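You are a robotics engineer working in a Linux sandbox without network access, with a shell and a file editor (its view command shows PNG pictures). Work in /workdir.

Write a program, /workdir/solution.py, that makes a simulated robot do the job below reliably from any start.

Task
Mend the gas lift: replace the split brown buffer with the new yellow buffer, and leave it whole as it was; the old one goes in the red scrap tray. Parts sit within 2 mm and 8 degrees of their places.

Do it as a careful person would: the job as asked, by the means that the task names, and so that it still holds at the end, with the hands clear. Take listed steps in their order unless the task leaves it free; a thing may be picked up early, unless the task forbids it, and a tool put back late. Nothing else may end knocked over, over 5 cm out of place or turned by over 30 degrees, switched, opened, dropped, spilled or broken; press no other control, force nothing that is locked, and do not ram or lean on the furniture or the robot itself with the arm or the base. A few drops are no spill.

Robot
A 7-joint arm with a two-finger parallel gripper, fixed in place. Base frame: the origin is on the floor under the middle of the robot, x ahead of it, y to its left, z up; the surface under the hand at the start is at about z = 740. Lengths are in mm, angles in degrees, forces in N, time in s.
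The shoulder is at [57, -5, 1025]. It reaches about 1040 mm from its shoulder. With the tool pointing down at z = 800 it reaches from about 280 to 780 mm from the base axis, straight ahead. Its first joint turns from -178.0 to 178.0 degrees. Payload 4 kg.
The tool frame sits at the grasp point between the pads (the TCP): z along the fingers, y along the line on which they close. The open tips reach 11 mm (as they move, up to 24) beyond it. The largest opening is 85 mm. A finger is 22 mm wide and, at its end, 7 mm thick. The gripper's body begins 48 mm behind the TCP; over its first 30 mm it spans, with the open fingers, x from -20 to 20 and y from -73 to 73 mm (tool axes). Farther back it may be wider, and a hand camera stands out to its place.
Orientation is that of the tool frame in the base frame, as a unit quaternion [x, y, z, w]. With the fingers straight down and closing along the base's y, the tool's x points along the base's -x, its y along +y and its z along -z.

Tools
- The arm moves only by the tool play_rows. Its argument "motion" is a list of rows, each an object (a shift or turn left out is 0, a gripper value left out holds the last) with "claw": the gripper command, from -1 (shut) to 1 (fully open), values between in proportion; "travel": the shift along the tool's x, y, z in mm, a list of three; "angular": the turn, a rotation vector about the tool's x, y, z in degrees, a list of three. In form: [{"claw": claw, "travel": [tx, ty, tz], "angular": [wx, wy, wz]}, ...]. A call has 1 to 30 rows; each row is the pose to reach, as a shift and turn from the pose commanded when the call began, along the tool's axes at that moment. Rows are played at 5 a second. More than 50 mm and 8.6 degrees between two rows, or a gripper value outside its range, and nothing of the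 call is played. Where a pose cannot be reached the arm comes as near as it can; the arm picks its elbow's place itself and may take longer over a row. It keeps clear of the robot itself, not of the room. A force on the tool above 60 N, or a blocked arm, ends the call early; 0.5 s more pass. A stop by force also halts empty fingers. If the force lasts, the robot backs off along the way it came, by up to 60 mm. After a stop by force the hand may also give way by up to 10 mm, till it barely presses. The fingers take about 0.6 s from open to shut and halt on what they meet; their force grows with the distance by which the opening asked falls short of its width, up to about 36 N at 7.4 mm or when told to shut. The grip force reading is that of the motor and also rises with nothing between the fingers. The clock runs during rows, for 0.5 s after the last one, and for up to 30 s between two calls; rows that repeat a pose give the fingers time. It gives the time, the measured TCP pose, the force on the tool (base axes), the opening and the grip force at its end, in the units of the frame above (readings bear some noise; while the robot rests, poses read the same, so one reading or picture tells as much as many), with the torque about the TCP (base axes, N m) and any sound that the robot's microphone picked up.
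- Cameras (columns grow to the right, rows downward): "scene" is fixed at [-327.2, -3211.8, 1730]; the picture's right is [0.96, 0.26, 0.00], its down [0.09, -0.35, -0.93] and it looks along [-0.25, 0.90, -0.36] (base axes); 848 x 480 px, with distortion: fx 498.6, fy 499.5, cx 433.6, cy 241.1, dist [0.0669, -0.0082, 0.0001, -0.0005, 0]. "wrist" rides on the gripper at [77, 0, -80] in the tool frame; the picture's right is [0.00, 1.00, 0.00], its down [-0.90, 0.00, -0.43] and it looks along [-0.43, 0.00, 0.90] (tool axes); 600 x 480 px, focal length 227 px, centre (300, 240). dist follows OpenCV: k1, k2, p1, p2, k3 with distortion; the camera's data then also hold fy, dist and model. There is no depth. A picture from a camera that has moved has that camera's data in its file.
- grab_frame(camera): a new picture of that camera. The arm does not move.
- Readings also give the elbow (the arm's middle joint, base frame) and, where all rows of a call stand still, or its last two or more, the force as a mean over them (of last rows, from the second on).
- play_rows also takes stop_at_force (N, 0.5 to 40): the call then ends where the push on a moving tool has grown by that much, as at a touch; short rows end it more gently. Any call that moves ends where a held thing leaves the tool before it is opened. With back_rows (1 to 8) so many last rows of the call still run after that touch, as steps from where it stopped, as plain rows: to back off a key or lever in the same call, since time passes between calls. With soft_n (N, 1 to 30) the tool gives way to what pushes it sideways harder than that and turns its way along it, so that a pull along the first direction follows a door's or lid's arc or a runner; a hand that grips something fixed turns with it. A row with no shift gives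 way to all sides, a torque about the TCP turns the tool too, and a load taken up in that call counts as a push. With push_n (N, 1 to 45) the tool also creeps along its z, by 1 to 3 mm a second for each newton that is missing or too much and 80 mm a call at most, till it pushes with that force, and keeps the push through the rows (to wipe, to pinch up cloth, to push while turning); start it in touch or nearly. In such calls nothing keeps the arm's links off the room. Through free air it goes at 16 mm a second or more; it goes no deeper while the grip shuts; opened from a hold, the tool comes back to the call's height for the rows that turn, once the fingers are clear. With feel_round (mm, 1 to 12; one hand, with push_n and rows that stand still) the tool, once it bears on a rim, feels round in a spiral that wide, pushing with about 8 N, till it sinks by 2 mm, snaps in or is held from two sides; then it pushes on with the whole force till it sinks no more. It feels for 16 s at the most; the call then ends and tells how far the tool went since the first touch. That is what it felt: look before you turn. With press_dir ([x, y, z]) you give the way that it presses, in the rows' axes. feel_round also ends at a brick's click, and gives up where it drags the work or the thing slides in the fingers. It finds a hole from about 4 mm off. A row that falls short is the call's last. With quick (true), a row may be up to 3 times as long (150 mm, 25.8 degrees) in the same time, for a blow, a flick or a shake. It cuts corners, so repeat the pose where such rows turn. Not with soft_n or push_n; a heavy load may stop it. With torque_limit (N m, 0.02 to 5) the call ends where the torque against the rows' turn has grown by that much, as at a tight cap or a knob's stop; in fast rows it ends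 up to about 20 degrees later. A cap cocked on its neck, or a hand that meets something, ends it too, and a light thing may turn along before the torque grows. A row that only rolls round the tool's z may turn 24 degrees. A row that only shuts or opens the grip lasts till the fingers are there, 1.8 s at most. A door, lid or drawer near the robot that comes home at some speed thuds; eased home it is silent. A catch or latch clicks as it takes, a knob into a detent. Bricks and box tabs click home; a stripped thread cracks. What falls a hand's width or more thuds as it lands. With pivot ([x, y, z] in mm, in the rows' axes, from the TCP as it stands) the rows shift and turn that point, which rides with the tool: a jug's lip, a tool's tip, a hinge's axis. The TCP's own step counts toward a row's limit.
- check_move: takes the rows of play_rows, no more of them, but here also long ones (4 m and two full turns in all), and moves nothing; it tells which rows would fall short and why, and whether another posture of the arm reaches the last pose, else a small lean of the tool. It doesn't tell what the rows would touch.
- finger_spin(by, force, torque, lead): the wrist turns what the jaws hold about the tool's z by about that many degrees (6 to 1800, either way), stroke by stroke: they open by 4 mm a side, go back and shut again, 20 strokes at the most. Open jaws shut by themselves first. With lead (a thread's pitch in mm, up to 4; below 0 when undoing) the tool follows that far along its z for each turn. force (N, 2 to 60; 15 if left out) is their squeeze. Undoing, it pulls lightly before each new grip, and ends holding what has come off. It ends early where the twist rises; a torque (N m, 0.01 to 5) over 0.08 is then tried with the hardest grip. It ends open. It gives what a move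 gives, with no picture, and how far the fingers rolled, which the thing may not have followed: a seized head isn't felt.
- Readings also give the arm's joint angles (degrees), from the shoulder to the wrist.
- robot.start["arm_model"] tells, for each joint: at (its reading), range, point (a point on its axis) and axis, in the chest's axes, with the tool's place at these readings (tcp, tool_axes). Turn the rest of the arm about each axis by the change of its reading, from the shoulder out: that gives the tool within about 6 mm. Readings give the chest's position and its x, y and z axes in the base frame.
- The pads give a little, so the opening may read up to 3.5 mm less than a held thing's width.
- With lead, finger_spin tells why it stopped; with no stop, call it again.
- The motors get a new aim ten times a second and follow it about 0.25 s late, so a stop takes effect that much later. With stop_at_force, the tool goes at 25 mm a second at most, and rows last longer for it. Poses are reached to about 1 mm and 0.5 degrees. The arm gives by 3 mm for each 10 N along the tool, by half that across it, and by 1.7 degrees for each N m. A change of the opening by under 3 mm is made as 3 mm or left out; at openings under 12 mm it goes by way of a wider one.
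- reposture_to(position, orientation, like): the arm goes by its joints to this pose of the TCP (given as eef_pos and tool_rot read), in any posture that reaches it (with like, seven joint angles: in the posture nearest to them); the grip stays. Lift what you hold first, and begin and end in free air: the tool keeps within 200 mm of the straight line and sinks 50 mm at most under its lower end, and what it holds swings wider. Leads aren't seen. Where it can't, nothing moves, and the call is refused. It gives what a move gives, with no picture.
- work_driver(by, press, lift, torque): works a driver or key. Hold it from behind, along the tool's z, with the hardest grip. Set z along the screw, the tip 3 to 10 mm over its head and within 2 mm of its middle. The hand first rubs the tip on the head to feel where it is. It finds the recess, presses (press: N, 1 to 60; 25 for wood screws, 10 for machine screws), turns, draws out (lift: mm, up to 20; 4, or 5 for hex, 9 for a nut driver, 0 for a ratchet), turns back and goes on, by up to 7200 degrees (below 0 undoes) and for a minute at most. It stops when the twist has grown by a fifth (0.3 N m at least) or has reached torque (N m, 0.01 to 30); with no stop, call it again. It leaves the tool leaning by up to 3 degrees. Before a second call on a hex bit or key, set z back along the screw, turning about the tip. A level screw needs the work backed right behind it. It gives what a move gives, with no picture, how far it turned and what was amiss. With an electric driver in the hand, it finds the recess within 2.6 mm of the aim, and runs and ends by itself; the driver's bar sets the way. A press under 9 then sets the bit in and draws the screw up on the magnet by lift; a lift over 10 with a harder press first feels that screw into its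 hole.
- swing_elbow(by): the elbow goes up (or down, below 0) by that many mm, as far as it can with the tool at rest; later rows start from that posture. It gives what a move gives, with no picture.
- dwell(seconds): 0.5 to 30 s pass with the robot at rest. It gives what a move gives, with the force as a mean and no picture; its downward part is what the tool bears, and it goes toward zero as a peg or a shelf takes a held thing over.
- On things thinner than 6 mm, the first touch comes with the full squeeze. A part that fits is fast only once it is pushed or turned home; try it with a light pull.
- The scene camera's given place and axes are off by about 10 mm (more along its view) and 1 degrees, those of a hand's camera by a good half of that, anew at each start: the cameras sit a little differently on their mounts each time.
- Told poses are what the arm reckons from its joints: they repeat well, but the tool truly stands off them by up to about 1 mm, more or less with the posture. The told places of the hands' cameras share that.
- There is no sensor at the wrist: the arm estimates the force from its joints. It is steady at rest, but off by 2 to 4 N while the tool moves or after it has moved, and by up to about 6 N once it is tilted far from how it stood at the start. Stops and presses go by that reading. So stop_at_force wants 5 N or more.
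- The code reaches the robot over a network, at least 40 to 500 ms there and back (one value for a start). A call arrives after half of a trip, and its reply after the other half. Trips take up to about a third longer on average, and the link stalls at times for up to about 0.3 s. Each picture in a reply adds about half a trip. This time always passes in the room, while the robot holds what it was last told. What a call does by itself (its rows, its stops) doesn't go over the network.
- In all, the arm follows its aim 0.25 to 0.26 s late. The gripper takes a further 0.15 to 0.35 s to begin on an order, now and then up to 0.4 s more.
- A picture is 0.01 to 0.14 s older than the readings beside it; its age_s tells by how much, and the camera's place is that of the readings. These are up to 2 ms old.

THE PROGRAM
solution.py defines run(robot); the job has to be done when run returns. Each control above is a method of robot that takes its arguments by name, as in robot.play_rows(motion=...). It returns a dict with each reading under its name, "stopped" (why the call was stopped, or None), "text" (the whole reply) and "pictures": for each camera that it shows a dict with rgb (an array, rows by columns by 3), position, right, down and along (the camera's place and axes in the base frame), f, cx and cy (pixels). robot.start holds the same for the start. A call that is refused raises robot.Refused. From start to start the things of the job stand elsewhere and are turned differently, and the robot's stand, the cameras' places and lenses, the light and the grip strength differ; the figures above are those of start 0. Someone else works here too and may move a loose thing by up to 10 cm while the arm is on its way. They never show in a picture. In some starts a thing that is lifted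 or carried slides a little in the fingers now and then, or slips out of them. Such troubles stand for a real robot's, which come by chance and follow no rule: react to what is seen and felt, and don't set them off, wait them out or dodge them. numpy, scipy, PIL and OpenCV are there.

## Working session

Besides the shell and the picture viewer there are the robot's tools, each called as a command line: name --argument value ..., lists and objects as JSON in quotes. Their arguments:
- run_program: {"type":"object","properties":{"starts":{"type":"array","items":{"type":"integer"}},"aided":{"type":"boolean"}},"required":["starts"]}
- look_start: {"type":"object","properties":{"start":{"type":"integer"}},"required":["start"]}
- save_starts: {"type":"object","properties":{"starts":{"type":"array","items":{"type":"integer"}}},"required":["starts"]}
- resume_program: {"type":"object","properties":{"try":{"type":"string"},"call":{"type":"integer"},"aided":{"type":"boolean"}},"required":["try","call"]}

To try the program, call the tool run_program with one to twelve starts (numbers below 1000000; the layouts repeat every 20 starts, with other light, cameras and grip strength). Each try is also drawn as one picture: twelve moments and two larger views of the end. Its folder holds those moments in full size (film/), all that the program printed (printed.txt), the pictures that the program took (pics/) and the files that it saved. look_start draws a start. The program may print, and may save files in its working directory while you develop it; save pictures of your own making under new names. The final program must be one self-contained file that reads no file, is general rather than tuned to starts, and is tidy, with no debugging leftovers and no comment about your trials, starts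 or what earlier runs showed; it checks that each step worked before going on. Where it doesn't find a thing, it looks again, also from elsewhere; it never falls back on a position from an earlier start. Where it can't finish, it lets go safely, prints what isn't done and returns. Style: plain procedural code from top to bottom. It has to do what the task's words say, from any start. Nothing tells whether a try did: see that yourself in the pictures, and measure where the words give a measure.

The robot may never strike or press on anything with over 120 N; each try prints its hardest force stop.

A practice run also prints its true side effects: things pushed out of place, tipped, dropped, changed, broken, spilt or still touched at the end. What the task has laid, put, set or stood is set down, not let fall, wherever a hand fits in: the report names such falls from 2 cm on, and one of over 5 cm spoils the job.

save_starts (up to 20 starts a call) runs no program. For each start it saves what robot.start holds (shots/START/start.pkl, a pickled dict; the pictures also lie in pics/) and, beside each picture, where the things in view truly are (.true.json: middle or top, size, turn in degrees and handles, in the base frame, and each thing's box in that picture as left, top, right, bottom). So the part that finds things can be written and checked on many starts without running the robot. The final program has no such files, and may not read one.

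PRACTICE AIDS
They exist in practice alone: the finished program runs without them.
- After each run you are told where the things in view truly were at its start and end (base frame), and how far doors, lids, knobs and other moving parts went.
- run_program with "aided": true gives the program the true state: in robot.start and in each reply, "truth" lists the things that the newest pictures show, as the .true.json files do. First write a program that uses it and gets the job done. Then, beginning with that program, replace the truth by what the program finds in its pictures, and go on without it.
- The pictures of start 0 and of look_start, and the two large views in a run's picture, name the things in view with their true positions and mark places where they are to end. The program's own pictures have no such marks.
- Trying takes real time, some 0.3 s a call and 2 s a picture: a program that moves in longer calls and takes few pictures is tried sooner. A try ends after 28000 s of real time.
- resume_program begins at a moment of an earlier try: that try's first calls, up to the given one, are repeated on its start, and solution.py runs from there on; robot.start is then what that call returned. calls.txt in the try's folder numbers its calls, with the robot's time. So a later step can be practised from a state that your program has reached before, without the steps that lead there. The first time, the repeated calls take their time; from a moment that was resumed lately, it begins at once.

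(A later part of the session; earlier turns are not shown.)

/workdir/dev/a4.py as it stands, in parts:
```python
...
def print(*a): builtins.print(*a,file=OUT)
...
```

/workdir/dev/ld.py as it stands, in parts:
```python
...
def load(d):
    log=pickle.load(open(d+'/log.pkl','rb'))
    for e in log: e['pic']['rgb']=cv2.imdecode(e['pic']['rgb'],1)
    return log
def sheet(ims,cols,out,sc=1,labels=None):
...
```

View /workdir/pics/a.png

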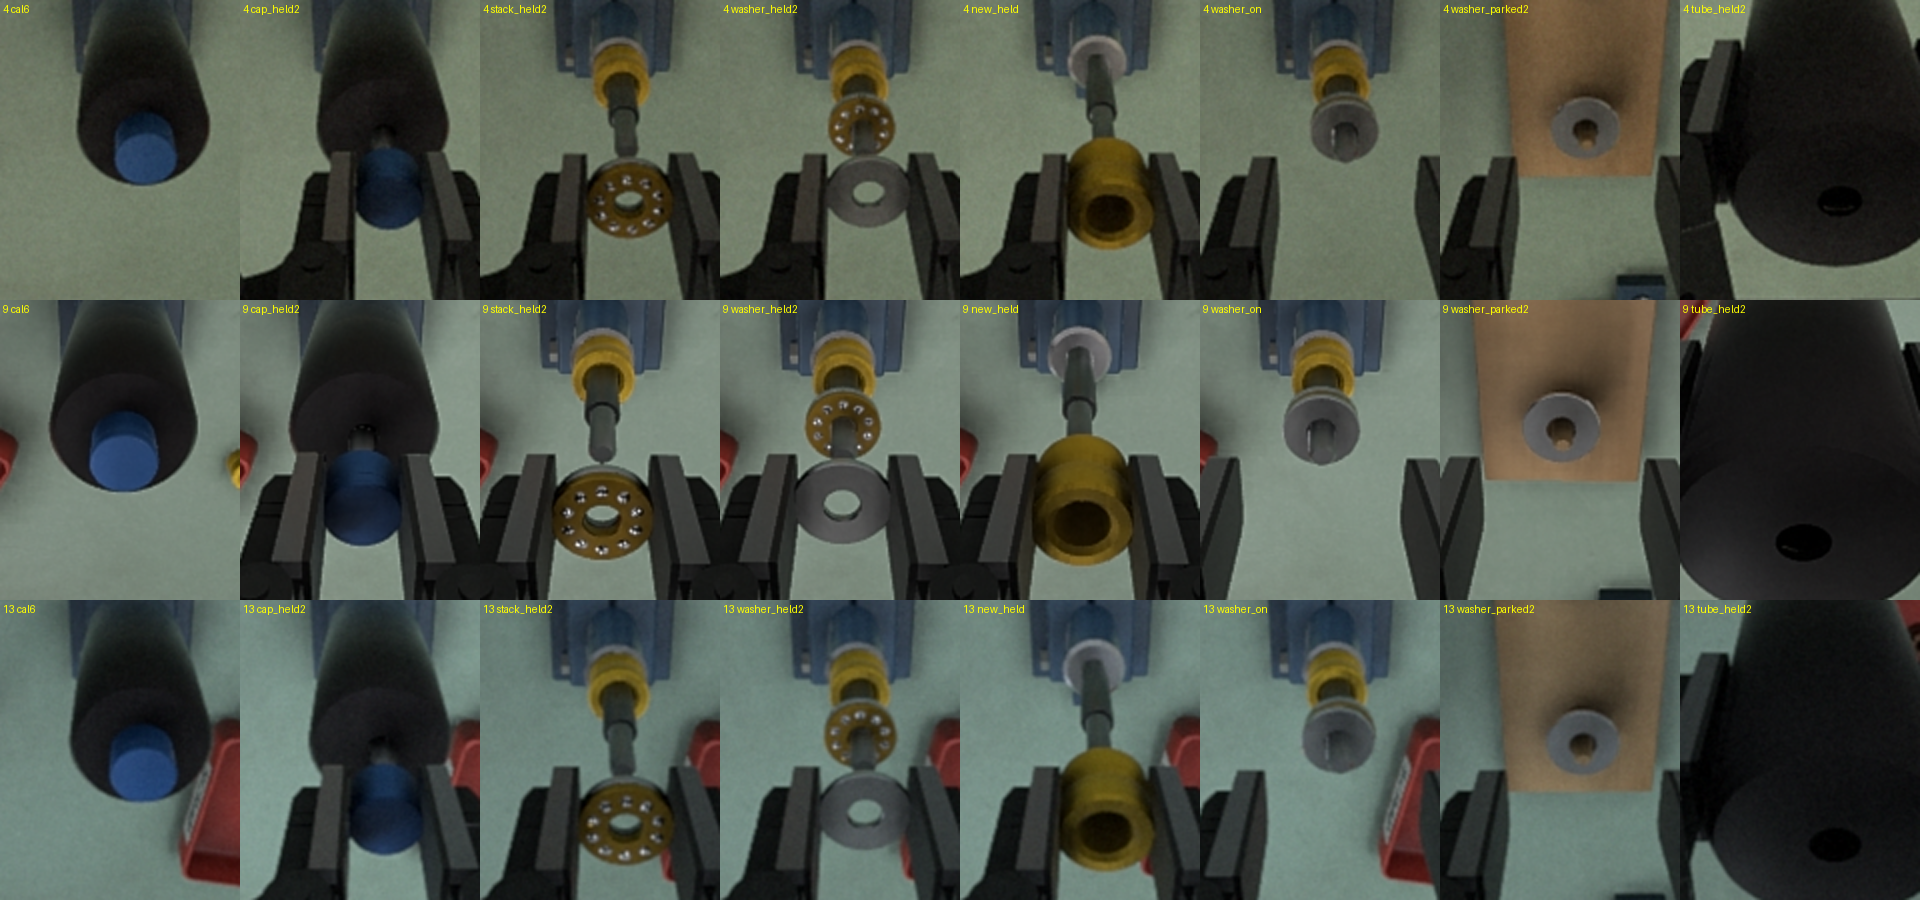

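```bash
cd /workdir; ls; ls dev runs; cat dev/a3.py; cat dev/ld.py
```

```text
dev
pics
runs
shots
solution.py
start0
dev:
a1.py
a2.py
a3.py
a4.py
anom.py
e1.py
e2.py
e3.py
e4.py
e5.py
e6.py
e7.py
ld.py
lib.py
mont.py

runs:
002_start7
003_start7
004_start7
005_start7
006_start7
007_start7
008_start7
009_start7
010_start7
011_start7
012_start7
013_start0
013_start1
013_start2
013_start3
013_start4
013_start5
013_start6
013_start8
014_start1
014_start10
014_start11
014_start12
014_start13
014_start14
014_start15
014_start3
014_start4
014_start6
014_start8
014_start9
015_start1
015_start20
015_start21
015_start4
015_start7
015_start8
import numpy as np, cv2, pickle
from scipy.spatial.transform import Rotation as Rot
np.set_printoptions(precision=1, suppress=True, linewidth=200)
import io,builtins
OUT=io.StringIO()
def print(*a): builtins.print(*a,file=OUT)
DOWN = np.array([[-1.,0,0],[0,1,0],[0,0,-1]])
S = {'log':[], 'T':{}, 'held':None}
SKIP=('t','eef_pos','wrist_force','ft_torque','gripper_width','grip_force','mean force','text','pictures','truth','elbow','chest position','chest axes','tool_rot','arm_model','joint angles',"joints allow a turn about the tool's z of")
def ori(yaw=0,pitch=0):
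    return Rot.from_euler('z',yaw,degrees=True).as_matrix()@Rot.from_euler('y',-pitch,degrees=True).as_matrix()@DOWN
def note(r):
    for o in r.get('truth',[]):
        if 'centre' in o: S['T'][o['name']]=np.array(o['centre'])
def show(tag,r):
    note(r)
    h=[(o['name'][-6:],list(np.round(np.array(o['centre'])-r['eef_pos'],1).tolist()),o['tilt']) for o in r.get('truth',[]) if S['held'] and o['name'] in S['held']]
    print(tag,r['t'],r['eef_pos'],'F',r['wrist_force'],'w',r['gripper_width'],'g',r['grip_force'],(r['stopped'] or '')[:90],{k:v for k,v in r.items() if not k.startswith('stopped') and k not in SKIP} or '',h or '','J',r['joint angles'])
def move(p=None,R=None,w=None,step=45,hold=0,tag='move',**kw):
    p0,R0=S['p'],S['R']
    p=p0 if p is None else np.array(p,float); R=R0 if R is None else R
    d=R0.T@(p-p0); a=Rot.from_matrix(R0.T@R).as_rotvec(degrees=True)
    n=int(max(1,np.ceil(np.linalg.norm(d)/step),np.ceil(np.linalg.norm(a)/8)))
    if n+hold>30:
        move((p+p0)/2,R0@Rot.from_rotvec(a/2,degrees=True).as_matrix(),w,step,0,tag,**kw)
        return move(p,R,w,step,hold,tag,**kw)
    rows=[dict(travel=(d*k/n).tolist(),angular=(a*k/n).tolist()) for k in list(range(1,n+1))+[n]*hold]
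    if w is not None:
        for q in rows: q['claw']=float(np.clip(w/42.5-1,-1,1))
    r=S['robot'].play_rows(motion=rows,**kw)
    S['r']=r; m=np.array(r['eef_pos'])
    if any('out of reach' in k for k in r): S['p']=m; S['R']=Rot.from_quat(r['tool_rot']).as_matrix()
    elif r['stopped'] and 'line' in r['stopped']:
        u=(p-p0)/np.linalg.norm(p-p0); S['p']=p0+u*((m-p0)@u)
    elif r['stopped'] or 'push_n' in kw: S['p']=m
    else: S['p'],S['R']=p,R
    show(tag,r)
    return r
def exact(p,**kw):
    r=move(p,**kw)
    e=np.array(r['eef_pos'])-p
    if np.linalg.norm(e[:2])>0.9:
        S['p']=S['p']+e; r=move(p,tag='fix')
    return r
def snap(tag):
    r=S['robot'].grab_frame(camera='wrist'); note(r); q=S['r']
    pic=dict(r['pictures']['wrist']); pic['rgb']=cv2.imencode('.png',pic['rgb'],[cv2.IMWRITE_PNG_COMPRESSION,3])[1]
    S['log'].append(dict(tag=tag,p=q['eef_pos'],q=q['tool_rot'],w=q['gripper_width'],pic=pic,truth=r.get('truth')))
    return r
def grip(w): return move(w=w,tag=f'grip{w}')
def at(xy,z): return np.array([xy[0],xy[1],z],float)
def up(z,**kw): return move(at(S['p'],z),**kw)
def down(z,f=6): return move(at(S['p'],z),step=2,stop_at_force=f,tag='touch')
def check():
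    if S['r']['gripper_width']<10: raise RuntimeError('lost')
def lost(): return S['r']['gripper_width']<10 or S['r']['grip_force']<8 or 'left the tool' in (S['r']['stopped'] or '')
def go(p,**kw):
    move(p,**kw)
    if lost(): raise Lost()
class Lost(Exception): pass
def retry(name,fn):
    for k in range(4):
        try: return fn()
        except Lost:
            S['robot'].dwell(seconds=1); r=snap('lost'); print('LOST',name,[(o['name'],o['centre'],o['tilt']) for o in r['truth'] if o['name'] in S['held']])
            grip(85); up(max(S['p'][2],960)); snap('lost2')
            if [o['tilt'] for o in r['truth'] if o['name']==name]!=[0]: raise RuntimeError('toppled')
def job(robot):
    T=S['T']; note(robot.start); R0=ori(-90)
    r=robot.reposture_to(position=[560,-60,1070],orientation=Rot.from_matrix(R0).as_quat().tolist(),like=[-7,30,0,65,0,85,97]); S['r']=r; S['p']=np.array(r['eef_pos']); S['R']=R0; show('repost',r)
    snap('survey'); move([560,120,1070]); snap('survey2'); move([540,280,1070]); snap('survey3')
    L=T['outer tube'][:2].copy()
    for k,(d,z,yaw) in enumerate([((0,30),1000,-90),((-20,0),965,-35),((20,0),965,-145),((0,0),965,-200),((-35,-25),965,-140),((30,-25),960,-90),((0,0),960,-90)]):
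        move(at(L+d,z),ori(yaw)); snap(f'cal{k}')
    B=L+[-30,220]
    obs=[(L,150),(B,110),(B+[0,55],110),(B-[0,55],110),(T['scrap'][:2] if 'scrap' in T else T['red scrap tray'][:2],150),(T['yellow buffer'][:2],115)]
    def spot(ref):
        c=[np.array([x,y]) for x in range(330,int(L[0])+1,10) for y in range(-300,400,10) if all(np.hypot(x-o[0],y-o[1])>d for o,d in obs) and 360<np.hypot(x,y)<700]
        s=min(c,key=lambda s:np.linalg.norm(s-ref)); obs.append((s,135)); return s
    PT=spot(B-[100,0]); PC=spot(L)
    print('spots',PT,PC)
    print('== cap off'); S['held']=['retaining cap']
    exact(at(L,939),w=40); grip(0); snap('cap_grip'); up(957,step=3); snap('cap_held')
    go(at(PC,957)); go(at(PC,775)); down(755); grip(40); up(810); snap('cap_parked'); up(970)
    move(at(B,970),w=85); up(830); snap('board_empty'); up(970)
    print('== tube off'); S['held']=['outer tube','ball cage','bearing washer']
    def f():
        move(at(L,970),w=85); snap('tube_top'); exact(at(L,888)); grip(0); snap('tube_grip'); go(at(L,898),step=2); show('dwell',robot.dwell(seconds=9)); go(at(L,1030),step=30)
    retry('outer tube',f)
    snap('tube_held'); B=T['parking board'][:2].copy()
    go(at(L+[-15,80],1030)); go(at(B-[0,85],1000)); go(at(B-[0,55],900)); snap('tube_over_board'); B=T['parking board'][:2].copy()
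    exact(at(B-[0,55],884)); check(); down(835); r=grip(60); snap('tube_on_peg')
    def f():
        exact(at(T['outer tube'],S['p'][2])); up(T['outer tube'][2]+37); grip(0); go(at(S['p'],888),step=10); go(at(PT,888)); go(at(PT,850)); down(820)
    retry('outer tube',f); grip(70); up(960); snap('tube_parked')
    print('== stack off'); S['held']=['ball cage','bearing washer']
    move(at(L,960),w=40); snap('stack'); exact(at(L,919)); grip(0); snap('stack_grip'); go(at(L,960),step=8); snap('stack_held')
    B=T['parking board'][:2].copy()
    go(at(B,950)); go(at(B,840)); snap('board'); B=T['parking board'][:2].copy(); exact(at(B,806)); check(); snap('stack_over_peg'); down(776); grip(40); up(820); snap('stack_parked'); up(950)
    print('== old off'); S['held']=['split brown buffer']
    move(at(L,960)); snap('old'); exact(at(L,882)); grip(0); go(at(L,965),step=10); snap('old_held')
    Y=T['red scrap tray'][:2] if 'red scrap tray' in T else T['scrap'][:2]; pitch=float(np.clip((np.hypot(*Y)-730)/6,0,35)); R=ori(-180,-pitch) if pitch or np.linalg.norm(Y-L)<200 else R0
    go(at(Y*min(1,700/np.hypot(*Y)),965),R=R); snap('tray'); Y=T['red scrap tray'][:2]; go(at(Y,830)-24*R[:,2]); snap('tray2'); Y=T['red scrap tray'][:2]; go(at(Y,766)-24*R[:,2]); down(765); grip(36); up(850); snap('old_in_tray')
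    move(at(Y*min(1,700/np.hypot(*Y)),965),R0)
    print('== new on'); S['held']=['yellow buffer']
    def f():
        N=T['yellow buffer'][:2]; v=L-N; yaw=np.degrees(np.arctan2(v[1],v[0])) if np.linalg.norm(v)<190 else -90
        if yaw>-25: yaw=yaw-360 if yaw>40 else -30
        move(at(N,965),ori((yaw-90)/2),w=50); move(R=ori(yaw)); snap('new'); N=T['yellow buffer'][:2]; exact(at(N,810)); snap('new2');  N=T['yellow buffer'][:2]; exact(at(N,810)); up(770); grip(0); snap('new_grip'); go(at(N,965))
        go(at(L,965),R=ori((yaw-90)/2)); exact(at(L,965),R=R0); check(); snap('new_held'); move(at(L,870),step=4,stop_at_force=10,tag='touch')
    retry('yellow buffer',f); grip(40); up(960); snap('new_on')
    for P,name in ((0,'stack'),(-55,'washer')):
        print('==',name,'on'); S['held']=['ball cage','bearing washer']
        move(at(T['parking board'][:2]+[0,P],950)); up(820); snap(name+'_parked2'); exact(at(T['parking board'][:2]+[0,P],784)); grip(0); go(at(S['p'],810),step=8); go(at(S['p'],950)); exact(at(L,960)); check(); snap(name+'_held2'); down(910); grip(40); up(960); snap(name+'_on')
    R=ori(-90,35); move(at(L,1000),R); move(at(L,902)-45*R[:,2]); snap('side'); move(at(L,1000)); move(R=R0)
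    print('== tube on'); S['held']=['outer tube']
    def f():
        move(at(T['outer tube'],960),w=85); up(910); snap('tube_parked2'); exact(at(T['outer tube'],910)); up(837); grip(0); go(at(S['p'],1030)); go(at(L,1030)); exact(at(L,1030)); snap('tube_held2')
        go(at(L,920),step=5,stop_at_force=10); down(880,10)
    retry('outer tube',f); grip(70); up(960); snap('tube_on')
    print('== cap on'); S['held']=['retaining cap']
    def f():
        move(at(PC,960),w=40); up(810); snap('cap_parked2'); exact(at(T['retaining cap'],800)); up(766); grip(0); go(at(S['p'],960)); go(at(L,960)); exact(at(L,960)); snap('cap_held2')
    retry('retaining cap',f)
    down(925,8); r=move(hold=14,push_n=40,tag='push'); grip(40); up(1000); snap('end')
    print('END',T['outer tube'],T['retaining cap'])
def run(robot):
    OUT.seek(0); OUT.truncate(); S['robot']=robot; S['r']=robot.start; S['log']=[]; S['T']={}; S['held']=None
    S['p']=np.array(robot.start['eef_pos'],float); S['R']=Rot.from_quat(robot.start['tool_rot']).as_matrix()
    try: job(robot)
    except Exception as e:
        print('FAIL',repr(e)); r=snap('fail')
    pickle.dump(S['log'],open('log.pkl','wb'))
    open('log.txt','w').write(OUT.getvalue())
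import pickle,cv2,numpy as np
from PIL import Image,ImageDraw
def load(d):
    log=pickle.load(open(d+'/log.pkl','rb'))
    for e in log: e['pic']['rgb']=cv2.imdecode(e['pic']['rgb'],1)
    return log
def sheet(ims,cols,out,sc=1,labels=None):
    ims=[cv2.resize(i,None,fx=sc,fy=sc,interpolation=cv2.INTER_CUBIC if sc>1 else cv2.INTER_AREA) for i in ims]
    h,w=ims[0].shape[:2]; rows=-(-len(ims)//cols); M=Image.new('RGB',(w*cols,h*rows))
    for i,im in enumerate(ims):
        im=Image.fromarray(im)
        if labels: ImageDraw.Draw(im).text((3,3),str(labels[i]),fill=(255,255,0))
        M.paste(im,(i%cols*w,i//cols*h))
    M.save(out)
```

```bash
cd /workdir; cat > /tmp/v1.py <<'E'
import sys; sys.path.insert(0,'dev')
from ld import *
log=load('runs/014_start3')
print([e['tag'] for e in log])
sheet([e['pic']['rgb'] for e in log[:12]],3,'/tmp/a.png',1,[e['tag'] for e in log[:12]])
print(log[0]['truth']); print({k:v for k,v in log[0]['pic'].items() if k!='rgb'})
E
python3 /tmp/v1.py
```

```text
['survey', 'survey2', 'survey3', 'cal0', 'cal1', 'cal2', 'cal3', 'cal4', 'cal5', 'cal6', 'cap_grip', 'cap_held', 'cap_parked', 'board_empty', 'tube_top', 'tube_grip', 'tube_held', 'tube_over_board', 'tube_on_peg', 'tube_parked', 'stack', 'stack_grip', 'stack_held', 'board', 'stack_over_peg', 'stack_parked', 'old', 'old_held', 'tray', 'tray2', 'old_in_tray', 'new', 'new2', 'new_grip', 'new_held', 'new_on', 'stack_parked2', 'stack_held2', 'stack_on', 'washer_parked2', 'washer_held2', 'washer_on', 'side', 'tube_parked2', 'tube_held2', 'tube_on', 'cap_parked2', 'cap_held2', 'end']
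[{'name': 'outer tube', 'centre': [606.0, 150.0, 852.0], 'size': [50.0, 50.0, 120.0], 'yaw': -90.0, 'tilt': 0, 'foot_top_z': [792.0, 912.0]}, {'name': 'scrap', 'top': [726.0, 6.0, 744.0], 'size': [124.0, 94.0], 'yaw': -80.0}, {'name': 'red scrap tray', 'centre': [726.0, 6.0, 757.0], 'size': [130.0, 100.0, 35.0], 'yaw': -80.0, 'tilt': 0, 'foot_top_z': [740.0, 775.0]}]
{'position': array([ 559.6,   18.8, 1149. ]), 'right': array([ 1.    , -0.0052,  0.0029]), 'down': array([-0.0059, -0.9036,  0.4281]), 'along': array([ 4.000e-04, -4.281e-01, -9.037e-01]), 'f': 227.0, 'cx': 300.0, 'cy': 240.0, 'age_s': 0.026}
```

View /tmp/a.png

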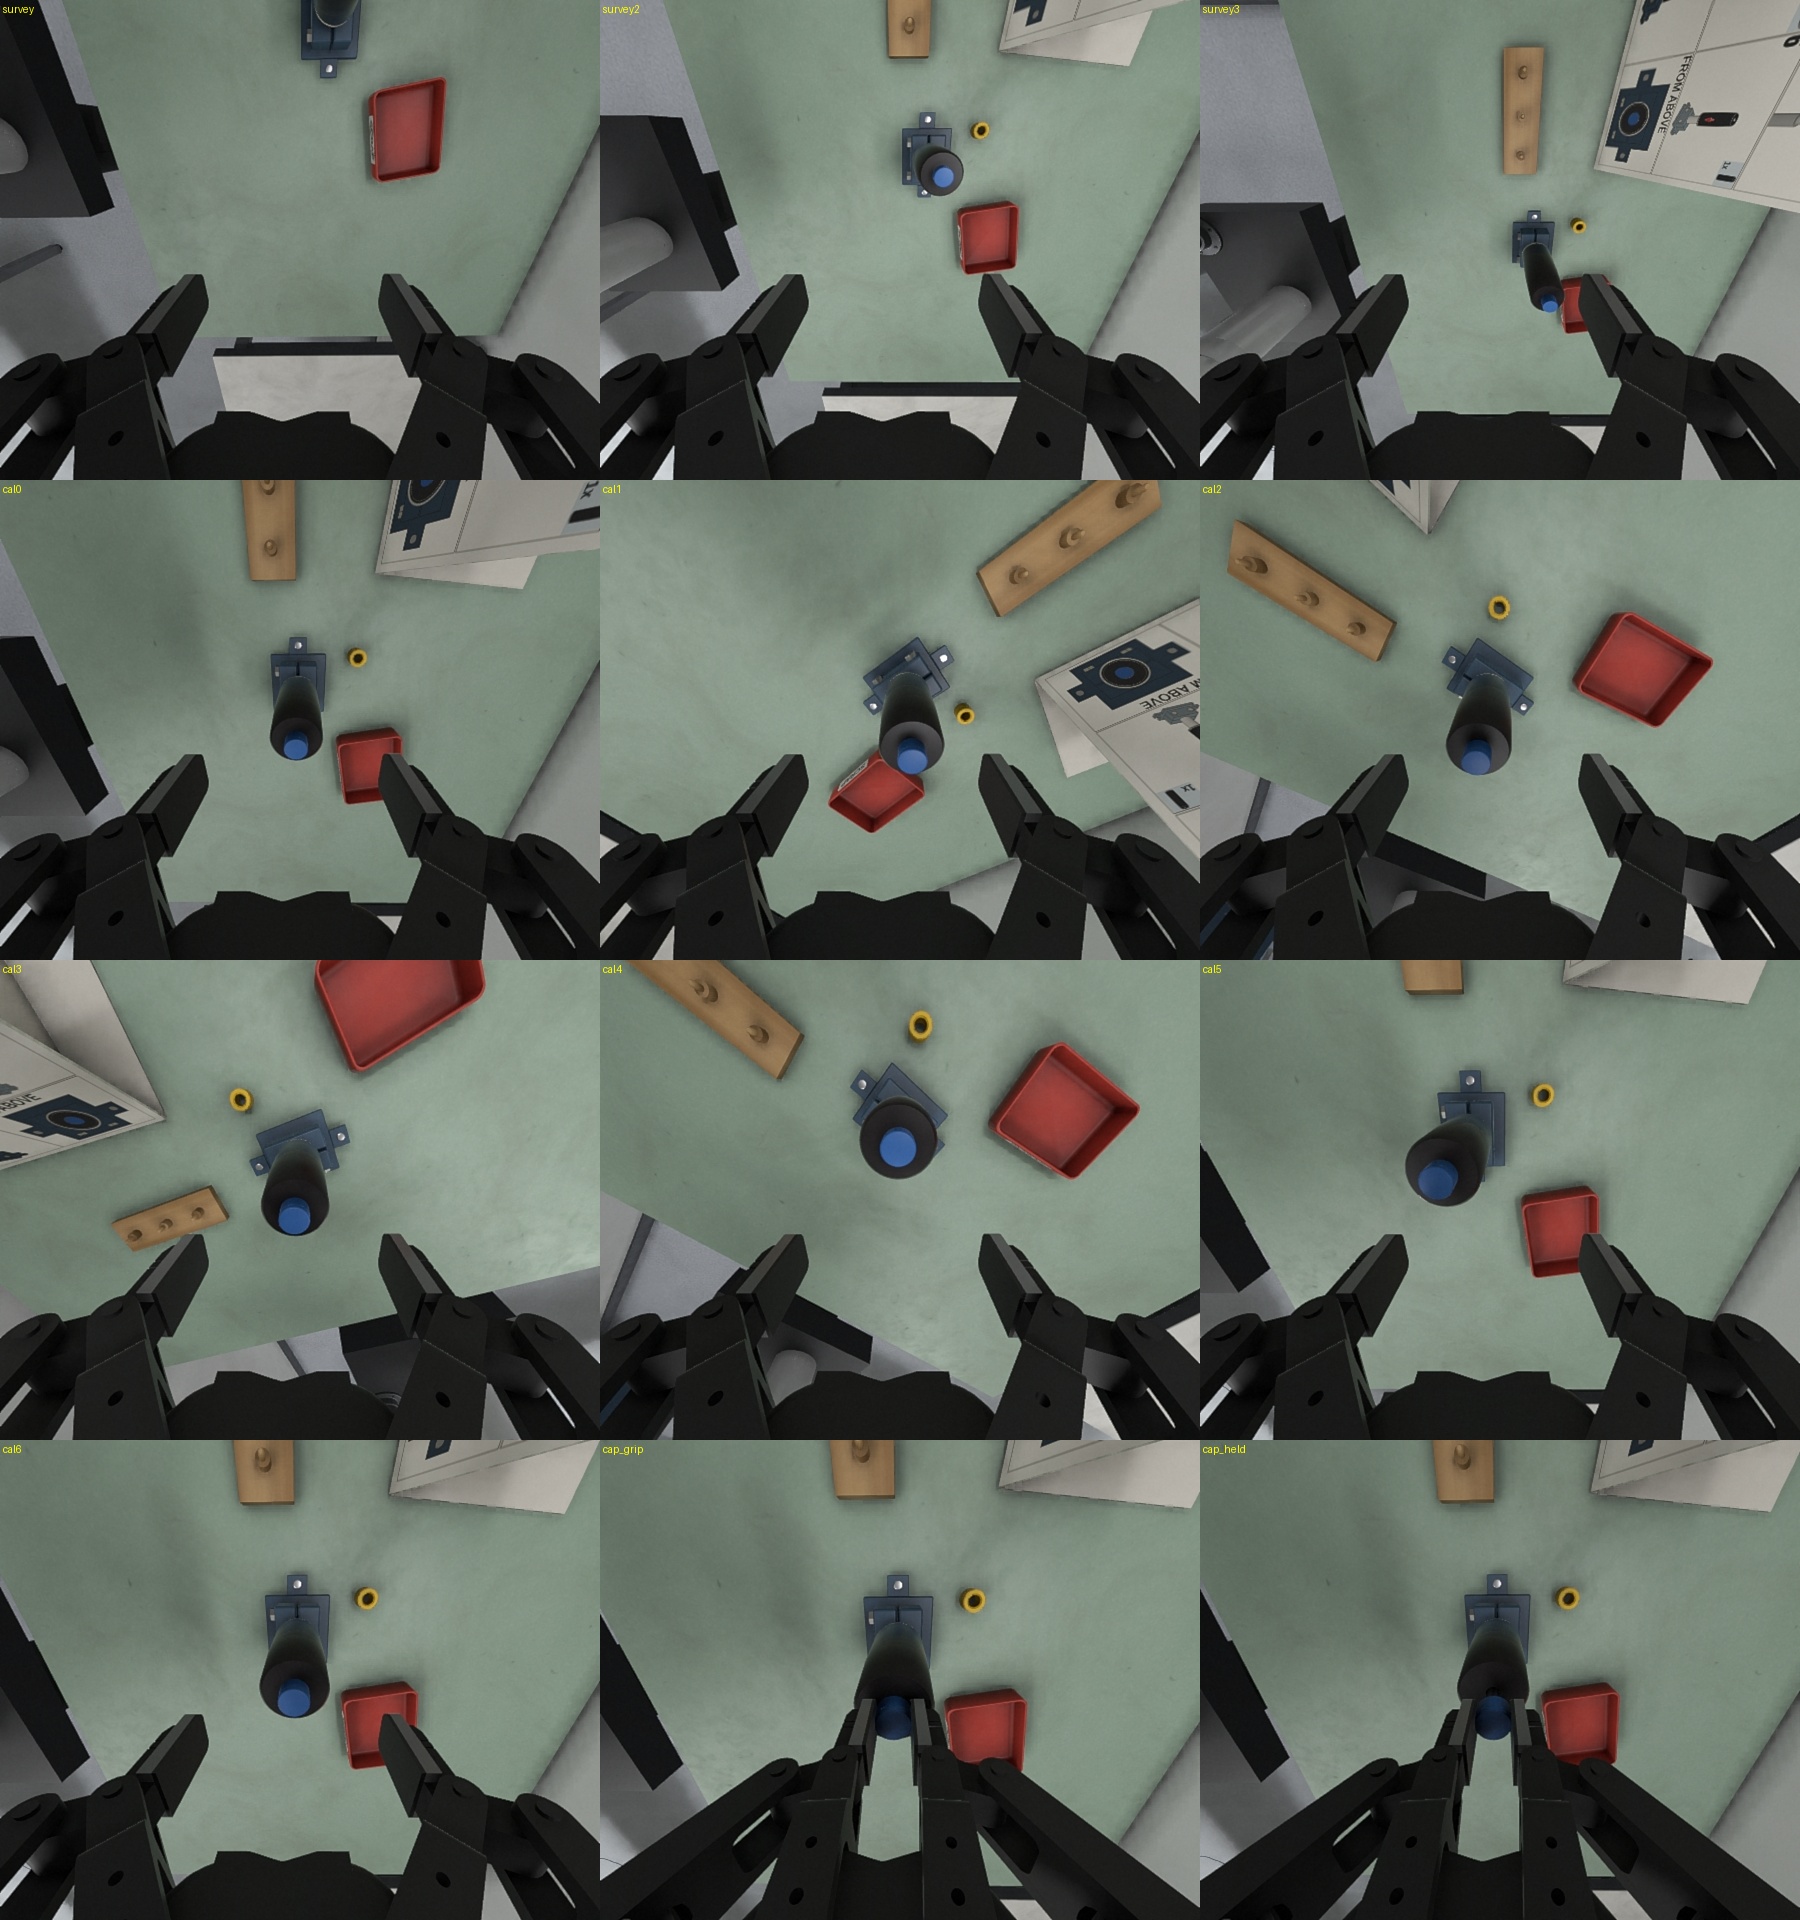

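```bash
cd /workdir; cat > /tmp/v1.py <<'E'
import sys; sys.path.insert(0,'dev')
from ld import *
log=load('runs/014_start3')
L=log[10:]
sheet([e['pic']['rgb'][150:370,200:400] for e in L],8,'/tmp/a.png',1.2,[e['tag'] for e in L])
E
python3 /tmp/v1.py
```

```text
(no output)
```

View /tmp/a.png

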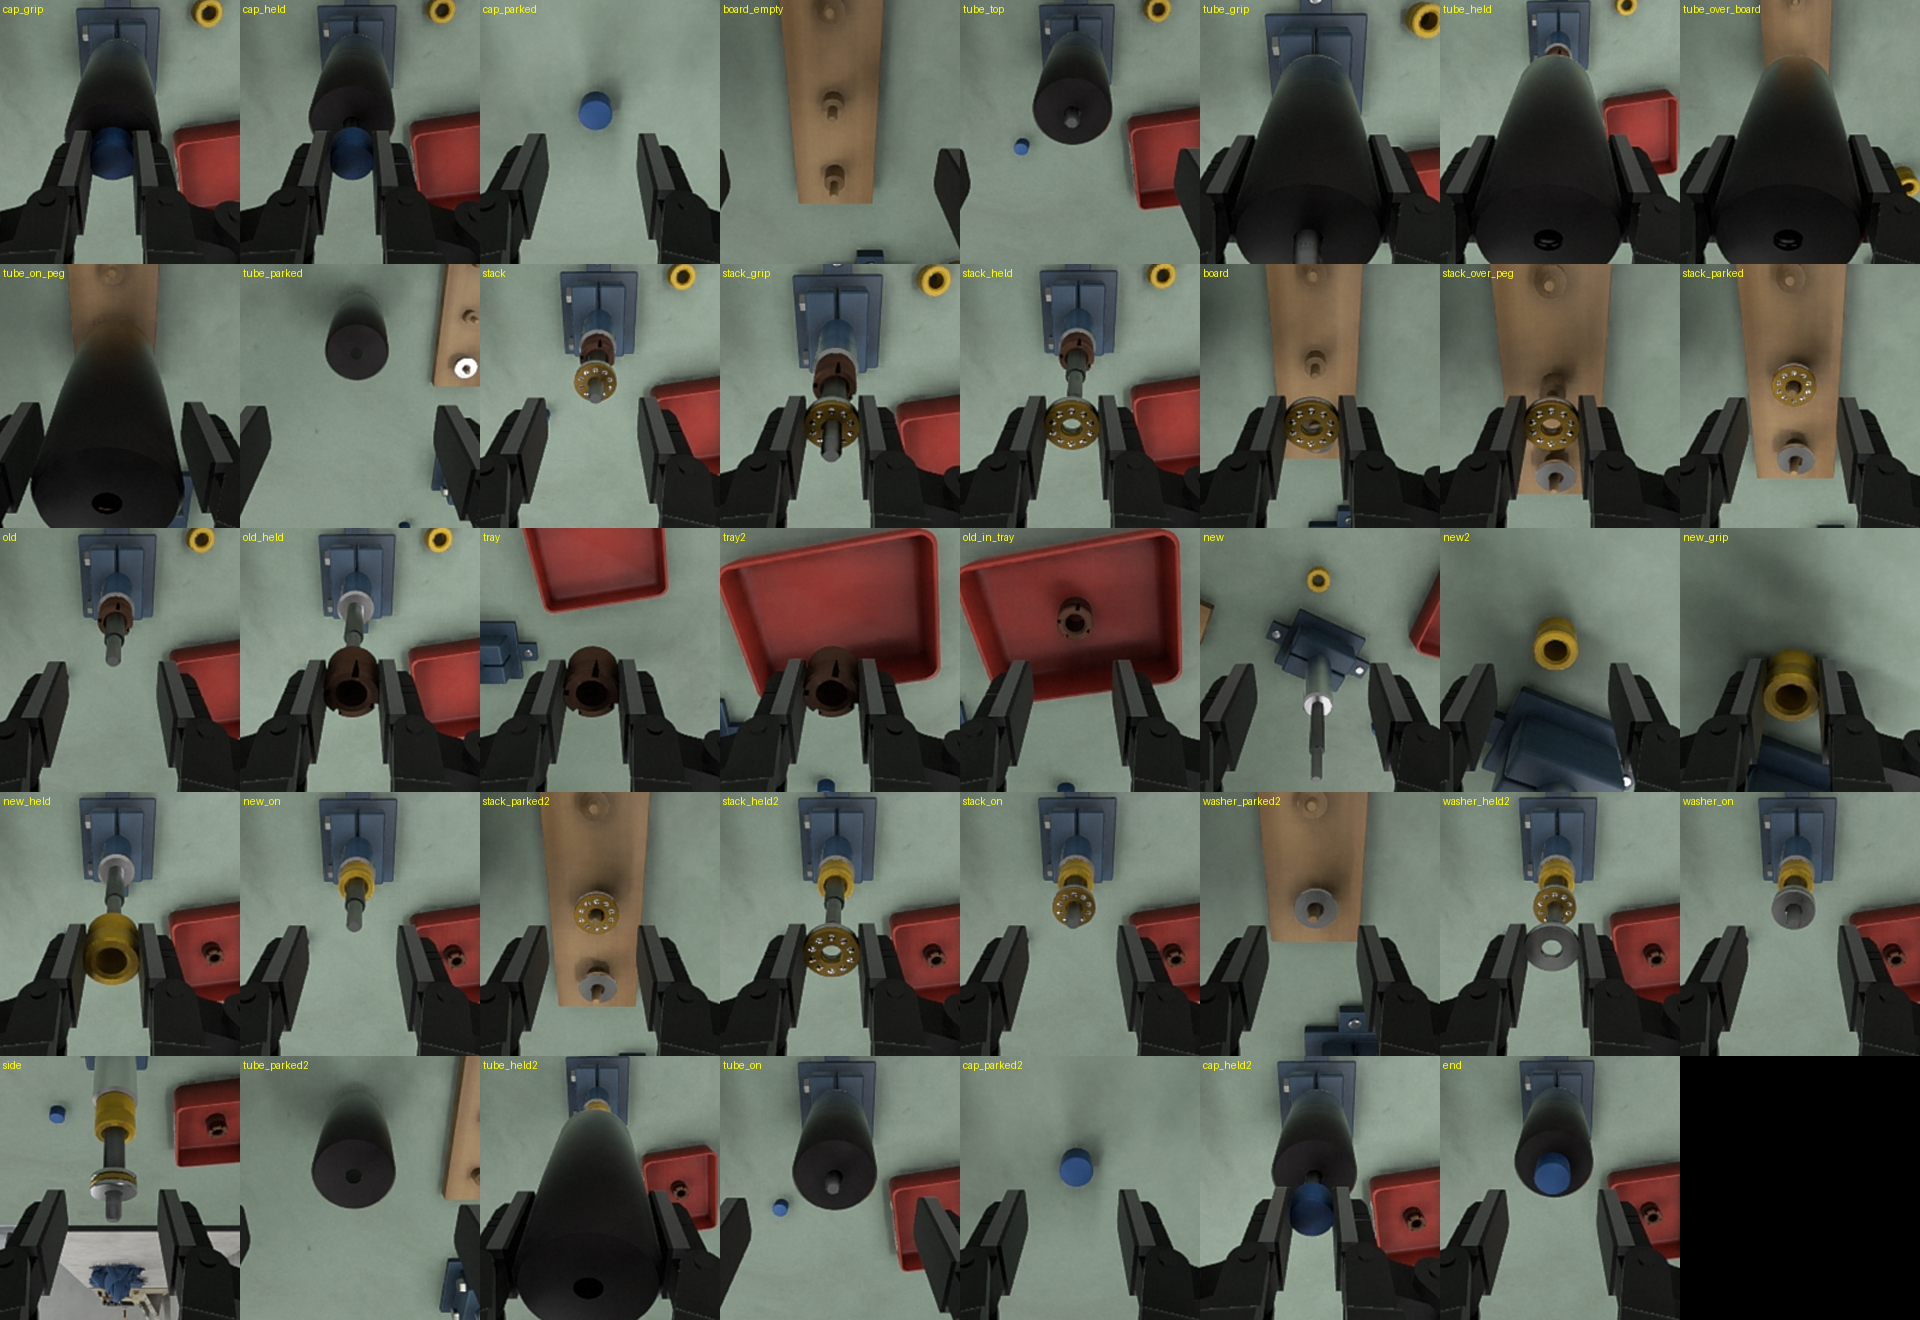

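```bash
cd /workdir; cat dev/anom.py; python3 dev/anom.py runs/013_start* runs/014_start* runs/015_start* | cut -c1-260 | head -70; ls runs/014_start3; tail -5 runs/014_start3/printed.txt
```

```text
import sys,re,ast
for d in sys.argv[1:]:
    print('#####',d); last=None; sec=''; pl=''; t0=None
    for l in open(d+'/log.txt'):
        l=l.rstrip()
        if l.startswith('=='): sec=l; last=None; continue
        if l.startswith(('FAIL','LOST','END')): print(sec,l); continue
        m=re.match(r'(\w+) ([\d.]+) (\[.*?\]) F (\[.*?\]) w ([\d.]+) g ([\d.]+) (.*)',l)
        if not m: continue
        tag,t,p,F,w,g,rest=m.groups(); h=re.search(r'\[\(.*\)\]',rest); h=ast.literal_eval(h.group()) if h else []
        h=[x for x in h if abs(x[1][0])<30 and abs(x[1][1])<30 and x[1][2]>-60]
        why=[]
        if tag=='grip0' and sec=='== tube off' and t0 is None: t0=float(t)
        if 'thud' in rest: why.append('thud'+(f' +{float(t)-t0:.1f}' if sec=='== tube off' else ''))
        if 'left the tool' in rest: why.append('LEFT')
        if 'reach' in rest: why.append('REACH')
        if 'stopped' in rest and 'changed by' not in rest and 'left the' not in rest: why.append(rest[:80])
        if float(g)>10 and h:
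            cur={x[0]:x for x in h}
            if last:
                for k in cur:
                    if k in last and (max(abs(a-b) for a,b in zip(cur[k][1],last[k][1]))>1.7 or abs(cur[k][2]-last[k][2])>2) and tag!='push' and not (sec=='== tube off' and k!='r tube'): why.append(f'slide {k} {last[k][1]}->{cur[k][1]} tilt {cur[k][2]}')
            last=cur
        else: last=None
        if why: print(sec,tag,t,p,'w',w,why)
##### runs/013_start0
calls.txt
film
film.png
log.pkl
log.txt
pics
printed.txt
solution.pyTraceback (most recent call last):
  File "/workdir/dev/anom.py", line 4, in <module>
    for l in open(d+'/log.txt'):
             ~~~~^^^^^^^^^^^^^^
FileNotFoundError: [Errno 2] No such file or directory: 'runs/013_start0/log.txt'
```

```bash
cd /workdir; python3 dev/anom.py runs/014_start* runs/015_start* | grep -v thud | cut -c1-230 | head -70; cat runs/014_start3/printed.txt | head; head -c 1500 dev/a4.py | tail -c 200; grep -n "def job" -A45 dev/a4.py | cut -c1-220
```

```text
##### runs/014_start1
== tube off move 89.5 [541.7, 229.4, 1030.5] w 48.8 ['slide r tube [0.3, 0.0, -35.7]->[0.3, 0.6, -39.5] tilt 0']
== tube off move 92.5 [526.3, 314.4, 900.4] w 48.8 ['slide r tube [-0.6, 0.0, -39.6]->[-0.3, 0.6, -45.4] tilt 0']
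== cap on END [556. 150. 852.] [556. 150. 921.]
##### runs/014_start10
== old off move 134.2 [693.9, -93.0, 964.6] w 24.2 ['slide buffer [-0.2, -0.3, -20.9]->[2.1, 0.0, -21.6] tilt 7']
== cap on END [606.  50. 852.] [606.  50. 920.]
##### runs/014_start11
== cap on END [556. 150. 852.] [556. 150. 920.]
##### runs/014_start12
== cap on END [556.   0. 852.] [556.   0. 921.]
##### runs/014_start13
== cap on END [556.   0. 852.] [556.   0. 920.]
##### runs/014_start14
== cap on END [606. 151. 852.] [606. 150. 921.]
##### runs/014_start15
== old off move 131.2 [699.6, -32.8, 965.3] w 23.9 ['slide buffer [-0.3, 0.0, -20.3]->[3.4, 0.8, -20.3] tilt 10']
== new on move 147.2 [735.3, 154.4, 965.3] w 50.0 ['REACH']
== new on move 158.2 [737.1, 163.5, 956.0] w 23.9 ['REACH']
== cap on END [656. 100. 852.] [656. 100. 920.]
##### runs/014_start3
== cap on END [606. 150. 852.] [606. 150. 920.]
##### runs/014_start4
== old off move 160.5 [706.4, 49.7, 964.5] w 24.0 ['slide buffer [0.5, 1.4, -19.4]->[0.6, 0.3, -30.5] tilt 2']
== old off move 164.6 [697.2, -62.7, 964.0] w 24.0 ['slide buffer [0.6, 0.3, -30.5]->[17.8, -0.3, -25.0] tilt 36']
== cap on END [706.  50. 852.] [706.  50. 921.]
##### runs/014_start6
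== cap on END [656. 150. 852.] [656. 150. 920.]
##### runs/014_start8
== tube off move 62.5 [555.6, 100.2, 1017.8] w 21.3 ['LEFT']
== tube off LOST outer tube [('outer tube', [556.0, 100.0, 852.0], 0)]
== cap on END [556. 100. 852.] [556. 100. 920.]
##### runs/014_start9
== cap on END [606. 150. 852.] [606. 150. 920.]
##### runs/015_start1
== carry 0 move 27.0 [400.1, 330.6, 959.6] w 18.8 ['slide ng cap [0.4, 0.0, -18.1]->[-0.1, 0.4, -24.6] tilt 0']
== carry 9 move 170.8 [399.2, 200.0, 778.3] w 18.8 ['slide ng cap [-0.2, 0.2, -16.8]->[-0.2, 0.0, -19.3] tilt 0']
##### runs/015_start20
##### runs/015_start21
== carry 5 move 81.6 [399.6, 199.1, 960.1] w 18.9 ['slide ng cap [-0.1, 0.1, -18.1]->[-0.6, 2.9, -24.1] tilt 0']
== carry 11 move 159.9 [400.3, 200.7, 960.0] w 18.9 ['slide ng cap [0.2, 0.0, -18.8]->[-0.3, 0.3, -24.0] tilt 0']
== carry 12 move 174.8 [399.9, 330.5, 780.6] w 18.9 ['slide ng cap [-0.6, -1.2, -19.5]->[0.1, -0.5, -22.6] tilt 0']
##### runs/015_start4
== carry 10 move 202.0 [400.2, 329.0, 960.4] w 18.1 ['slide ng cap [0.1, 1.3, -18.0]->[-0.2, 2.0, 7.6] tilt 2']
##### runs/015_start7
== carry 9 move 141.4 [400.2, 199.5, 779.6] w 18.8 ['slide ng cap [-0.4, -0.9, -17.5]->[-0.2, -0.5, -19.6] tilt 0']
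##### runs/015_start8
['p'],S['R']
    p=p0 if p is None else np.array(p,float); R=R0 if R is None else R
    d=R0.T@(p-p0); a=Rot.from_matrix(R0.T@R).as_rotvec(degrees=True)
    n=int(max(1,np.ceil(np.linalg.norm(d)/step)68:def job(robot):
69-    T=S['T']; note(robot.start); R0=ori(-90)
70-    r=robot.reposture_to(position=[560,-60,1070],orientation=Rot.from_matrix(R0).as_quat().tolist(),like=[-7,30,0,65,0,85,97]); S['r']=r; S['p']=np.array(r['eef_pos']); S['R']=R0; show('repost',r)
71-    move([560,50,1070]); snap('survey')
72-    L=T['outer tube'][:2].copy(); S['held']=['retaining cap']
73-    exact(at(L,980),w=40); up(937.5); grip(0); up(957,step=3)
74-    A=np.array([400,330]); B=np.array([400,200]); 
75-    for k in range(14):
76-        print('== carry',k)
77-        try:
78-            go(at(S['p'],960)); go(at(B,960)); go(at(A,960)); go(at(A,780)); down(755); grip(40)
79-        except Lost:
80-            S['robot'].dwell(seconds=1); grip(85); up(1000); r=snap('lost'); h=[(o['name'],o['centre'],o['tilt']) for o in r['truth'] if o['name'] in S['held']]; print('LOST',h)
81-            if not h or h[0][2]!=0: return
82-        A,B=B,A
83-        move(at(T['retaining cap'],790),w=40); up(765); grip(0)
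84-def run(robot):
85-    OUT.seek(0); OUT.truncate(); S['robot']=robot; S['r']=robot.start; S['log']=[]; S['T']={}; S['held']=None
86-    S['p']=np.array(robot.start['eef_pos'],float); S['R']=Rot.from_quat(robot.start['tool_rot']).as_matrix()
87-    try: job(robot)
88-    except Exception as e:
89-        print('FAIL',repr(e)); r=snap('fail')
90-    pickle.dump(S['log'],open('log.pkl','wb'))
91-    open('log.txt','w').write(OUT.getvalue())
```

```bash
cd /workdir; cat > /tmp/v2.py <<'E'
import sys,glob; sys.path.insert(0,'dev')
from ld import *
np.set_printoptions(precision=2,suppress=True,linewidth=200)
ims=[];lab=[]
for d in sorted(glob.glob('runs/014_start*')):
    log={e['tag']:e for e in load(d)}
    for t in ('cal6','cap_held2','stack_held2','washer_held2','washer_parked2','new_held'):
        ims.append(log[t]['pic']['rgb'][225:325,250:350]); lab.append(d[14:]+' '+t)
    print(d,log['survey2']['pic']['f'],np.median(log['survey2']['pic']['rgb'][:270,150:450].reshape(-1,3),0),np.median(log['board']['pic']['rgb'][:270,150:450].reshape(-1,3),0))
sheet(ims,12,'/tmp/a.png',1.6,lab)
E
python3 /tmp/v2.py
```

```text
runs/014_start1 227.0 [145. 160. 138.] [130. 139. 120.]
runs/014_start10 227.0 [113. 125. 108.] [ 98. 106.  91.]
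runs/014_start11 227.0 [137. 148. 128.] [120. 127. 109.]
runs/014_start12 227.0 [ 99. 109.  97.] [88. 96. 85.]
runs/014_start13 227.0 [101. 120. 112.] [101. 117. 108.]
runs/014_start14 227.0 [145. 167. 154.] [121. 137. 125.]
runs/014_start15 227.0 [106. 122. 107.] [ 88. 100.  88.]
runs/014_start3 227.0 [132. 147. 132.] [109. 119. 106.]
runs/014_start4 227.0 [110. 119.  99.] [ 94. 100.  82.]
runs/014_start6 227.0 [110. 124. 111.] [ 96. 104.  93.]
runs/014_start8 227.0 [173. 189. 166.] [148. 159. 135.]
runs/014_start9 227.0 [125. 140. 126.] [105. 111. 100.]
```

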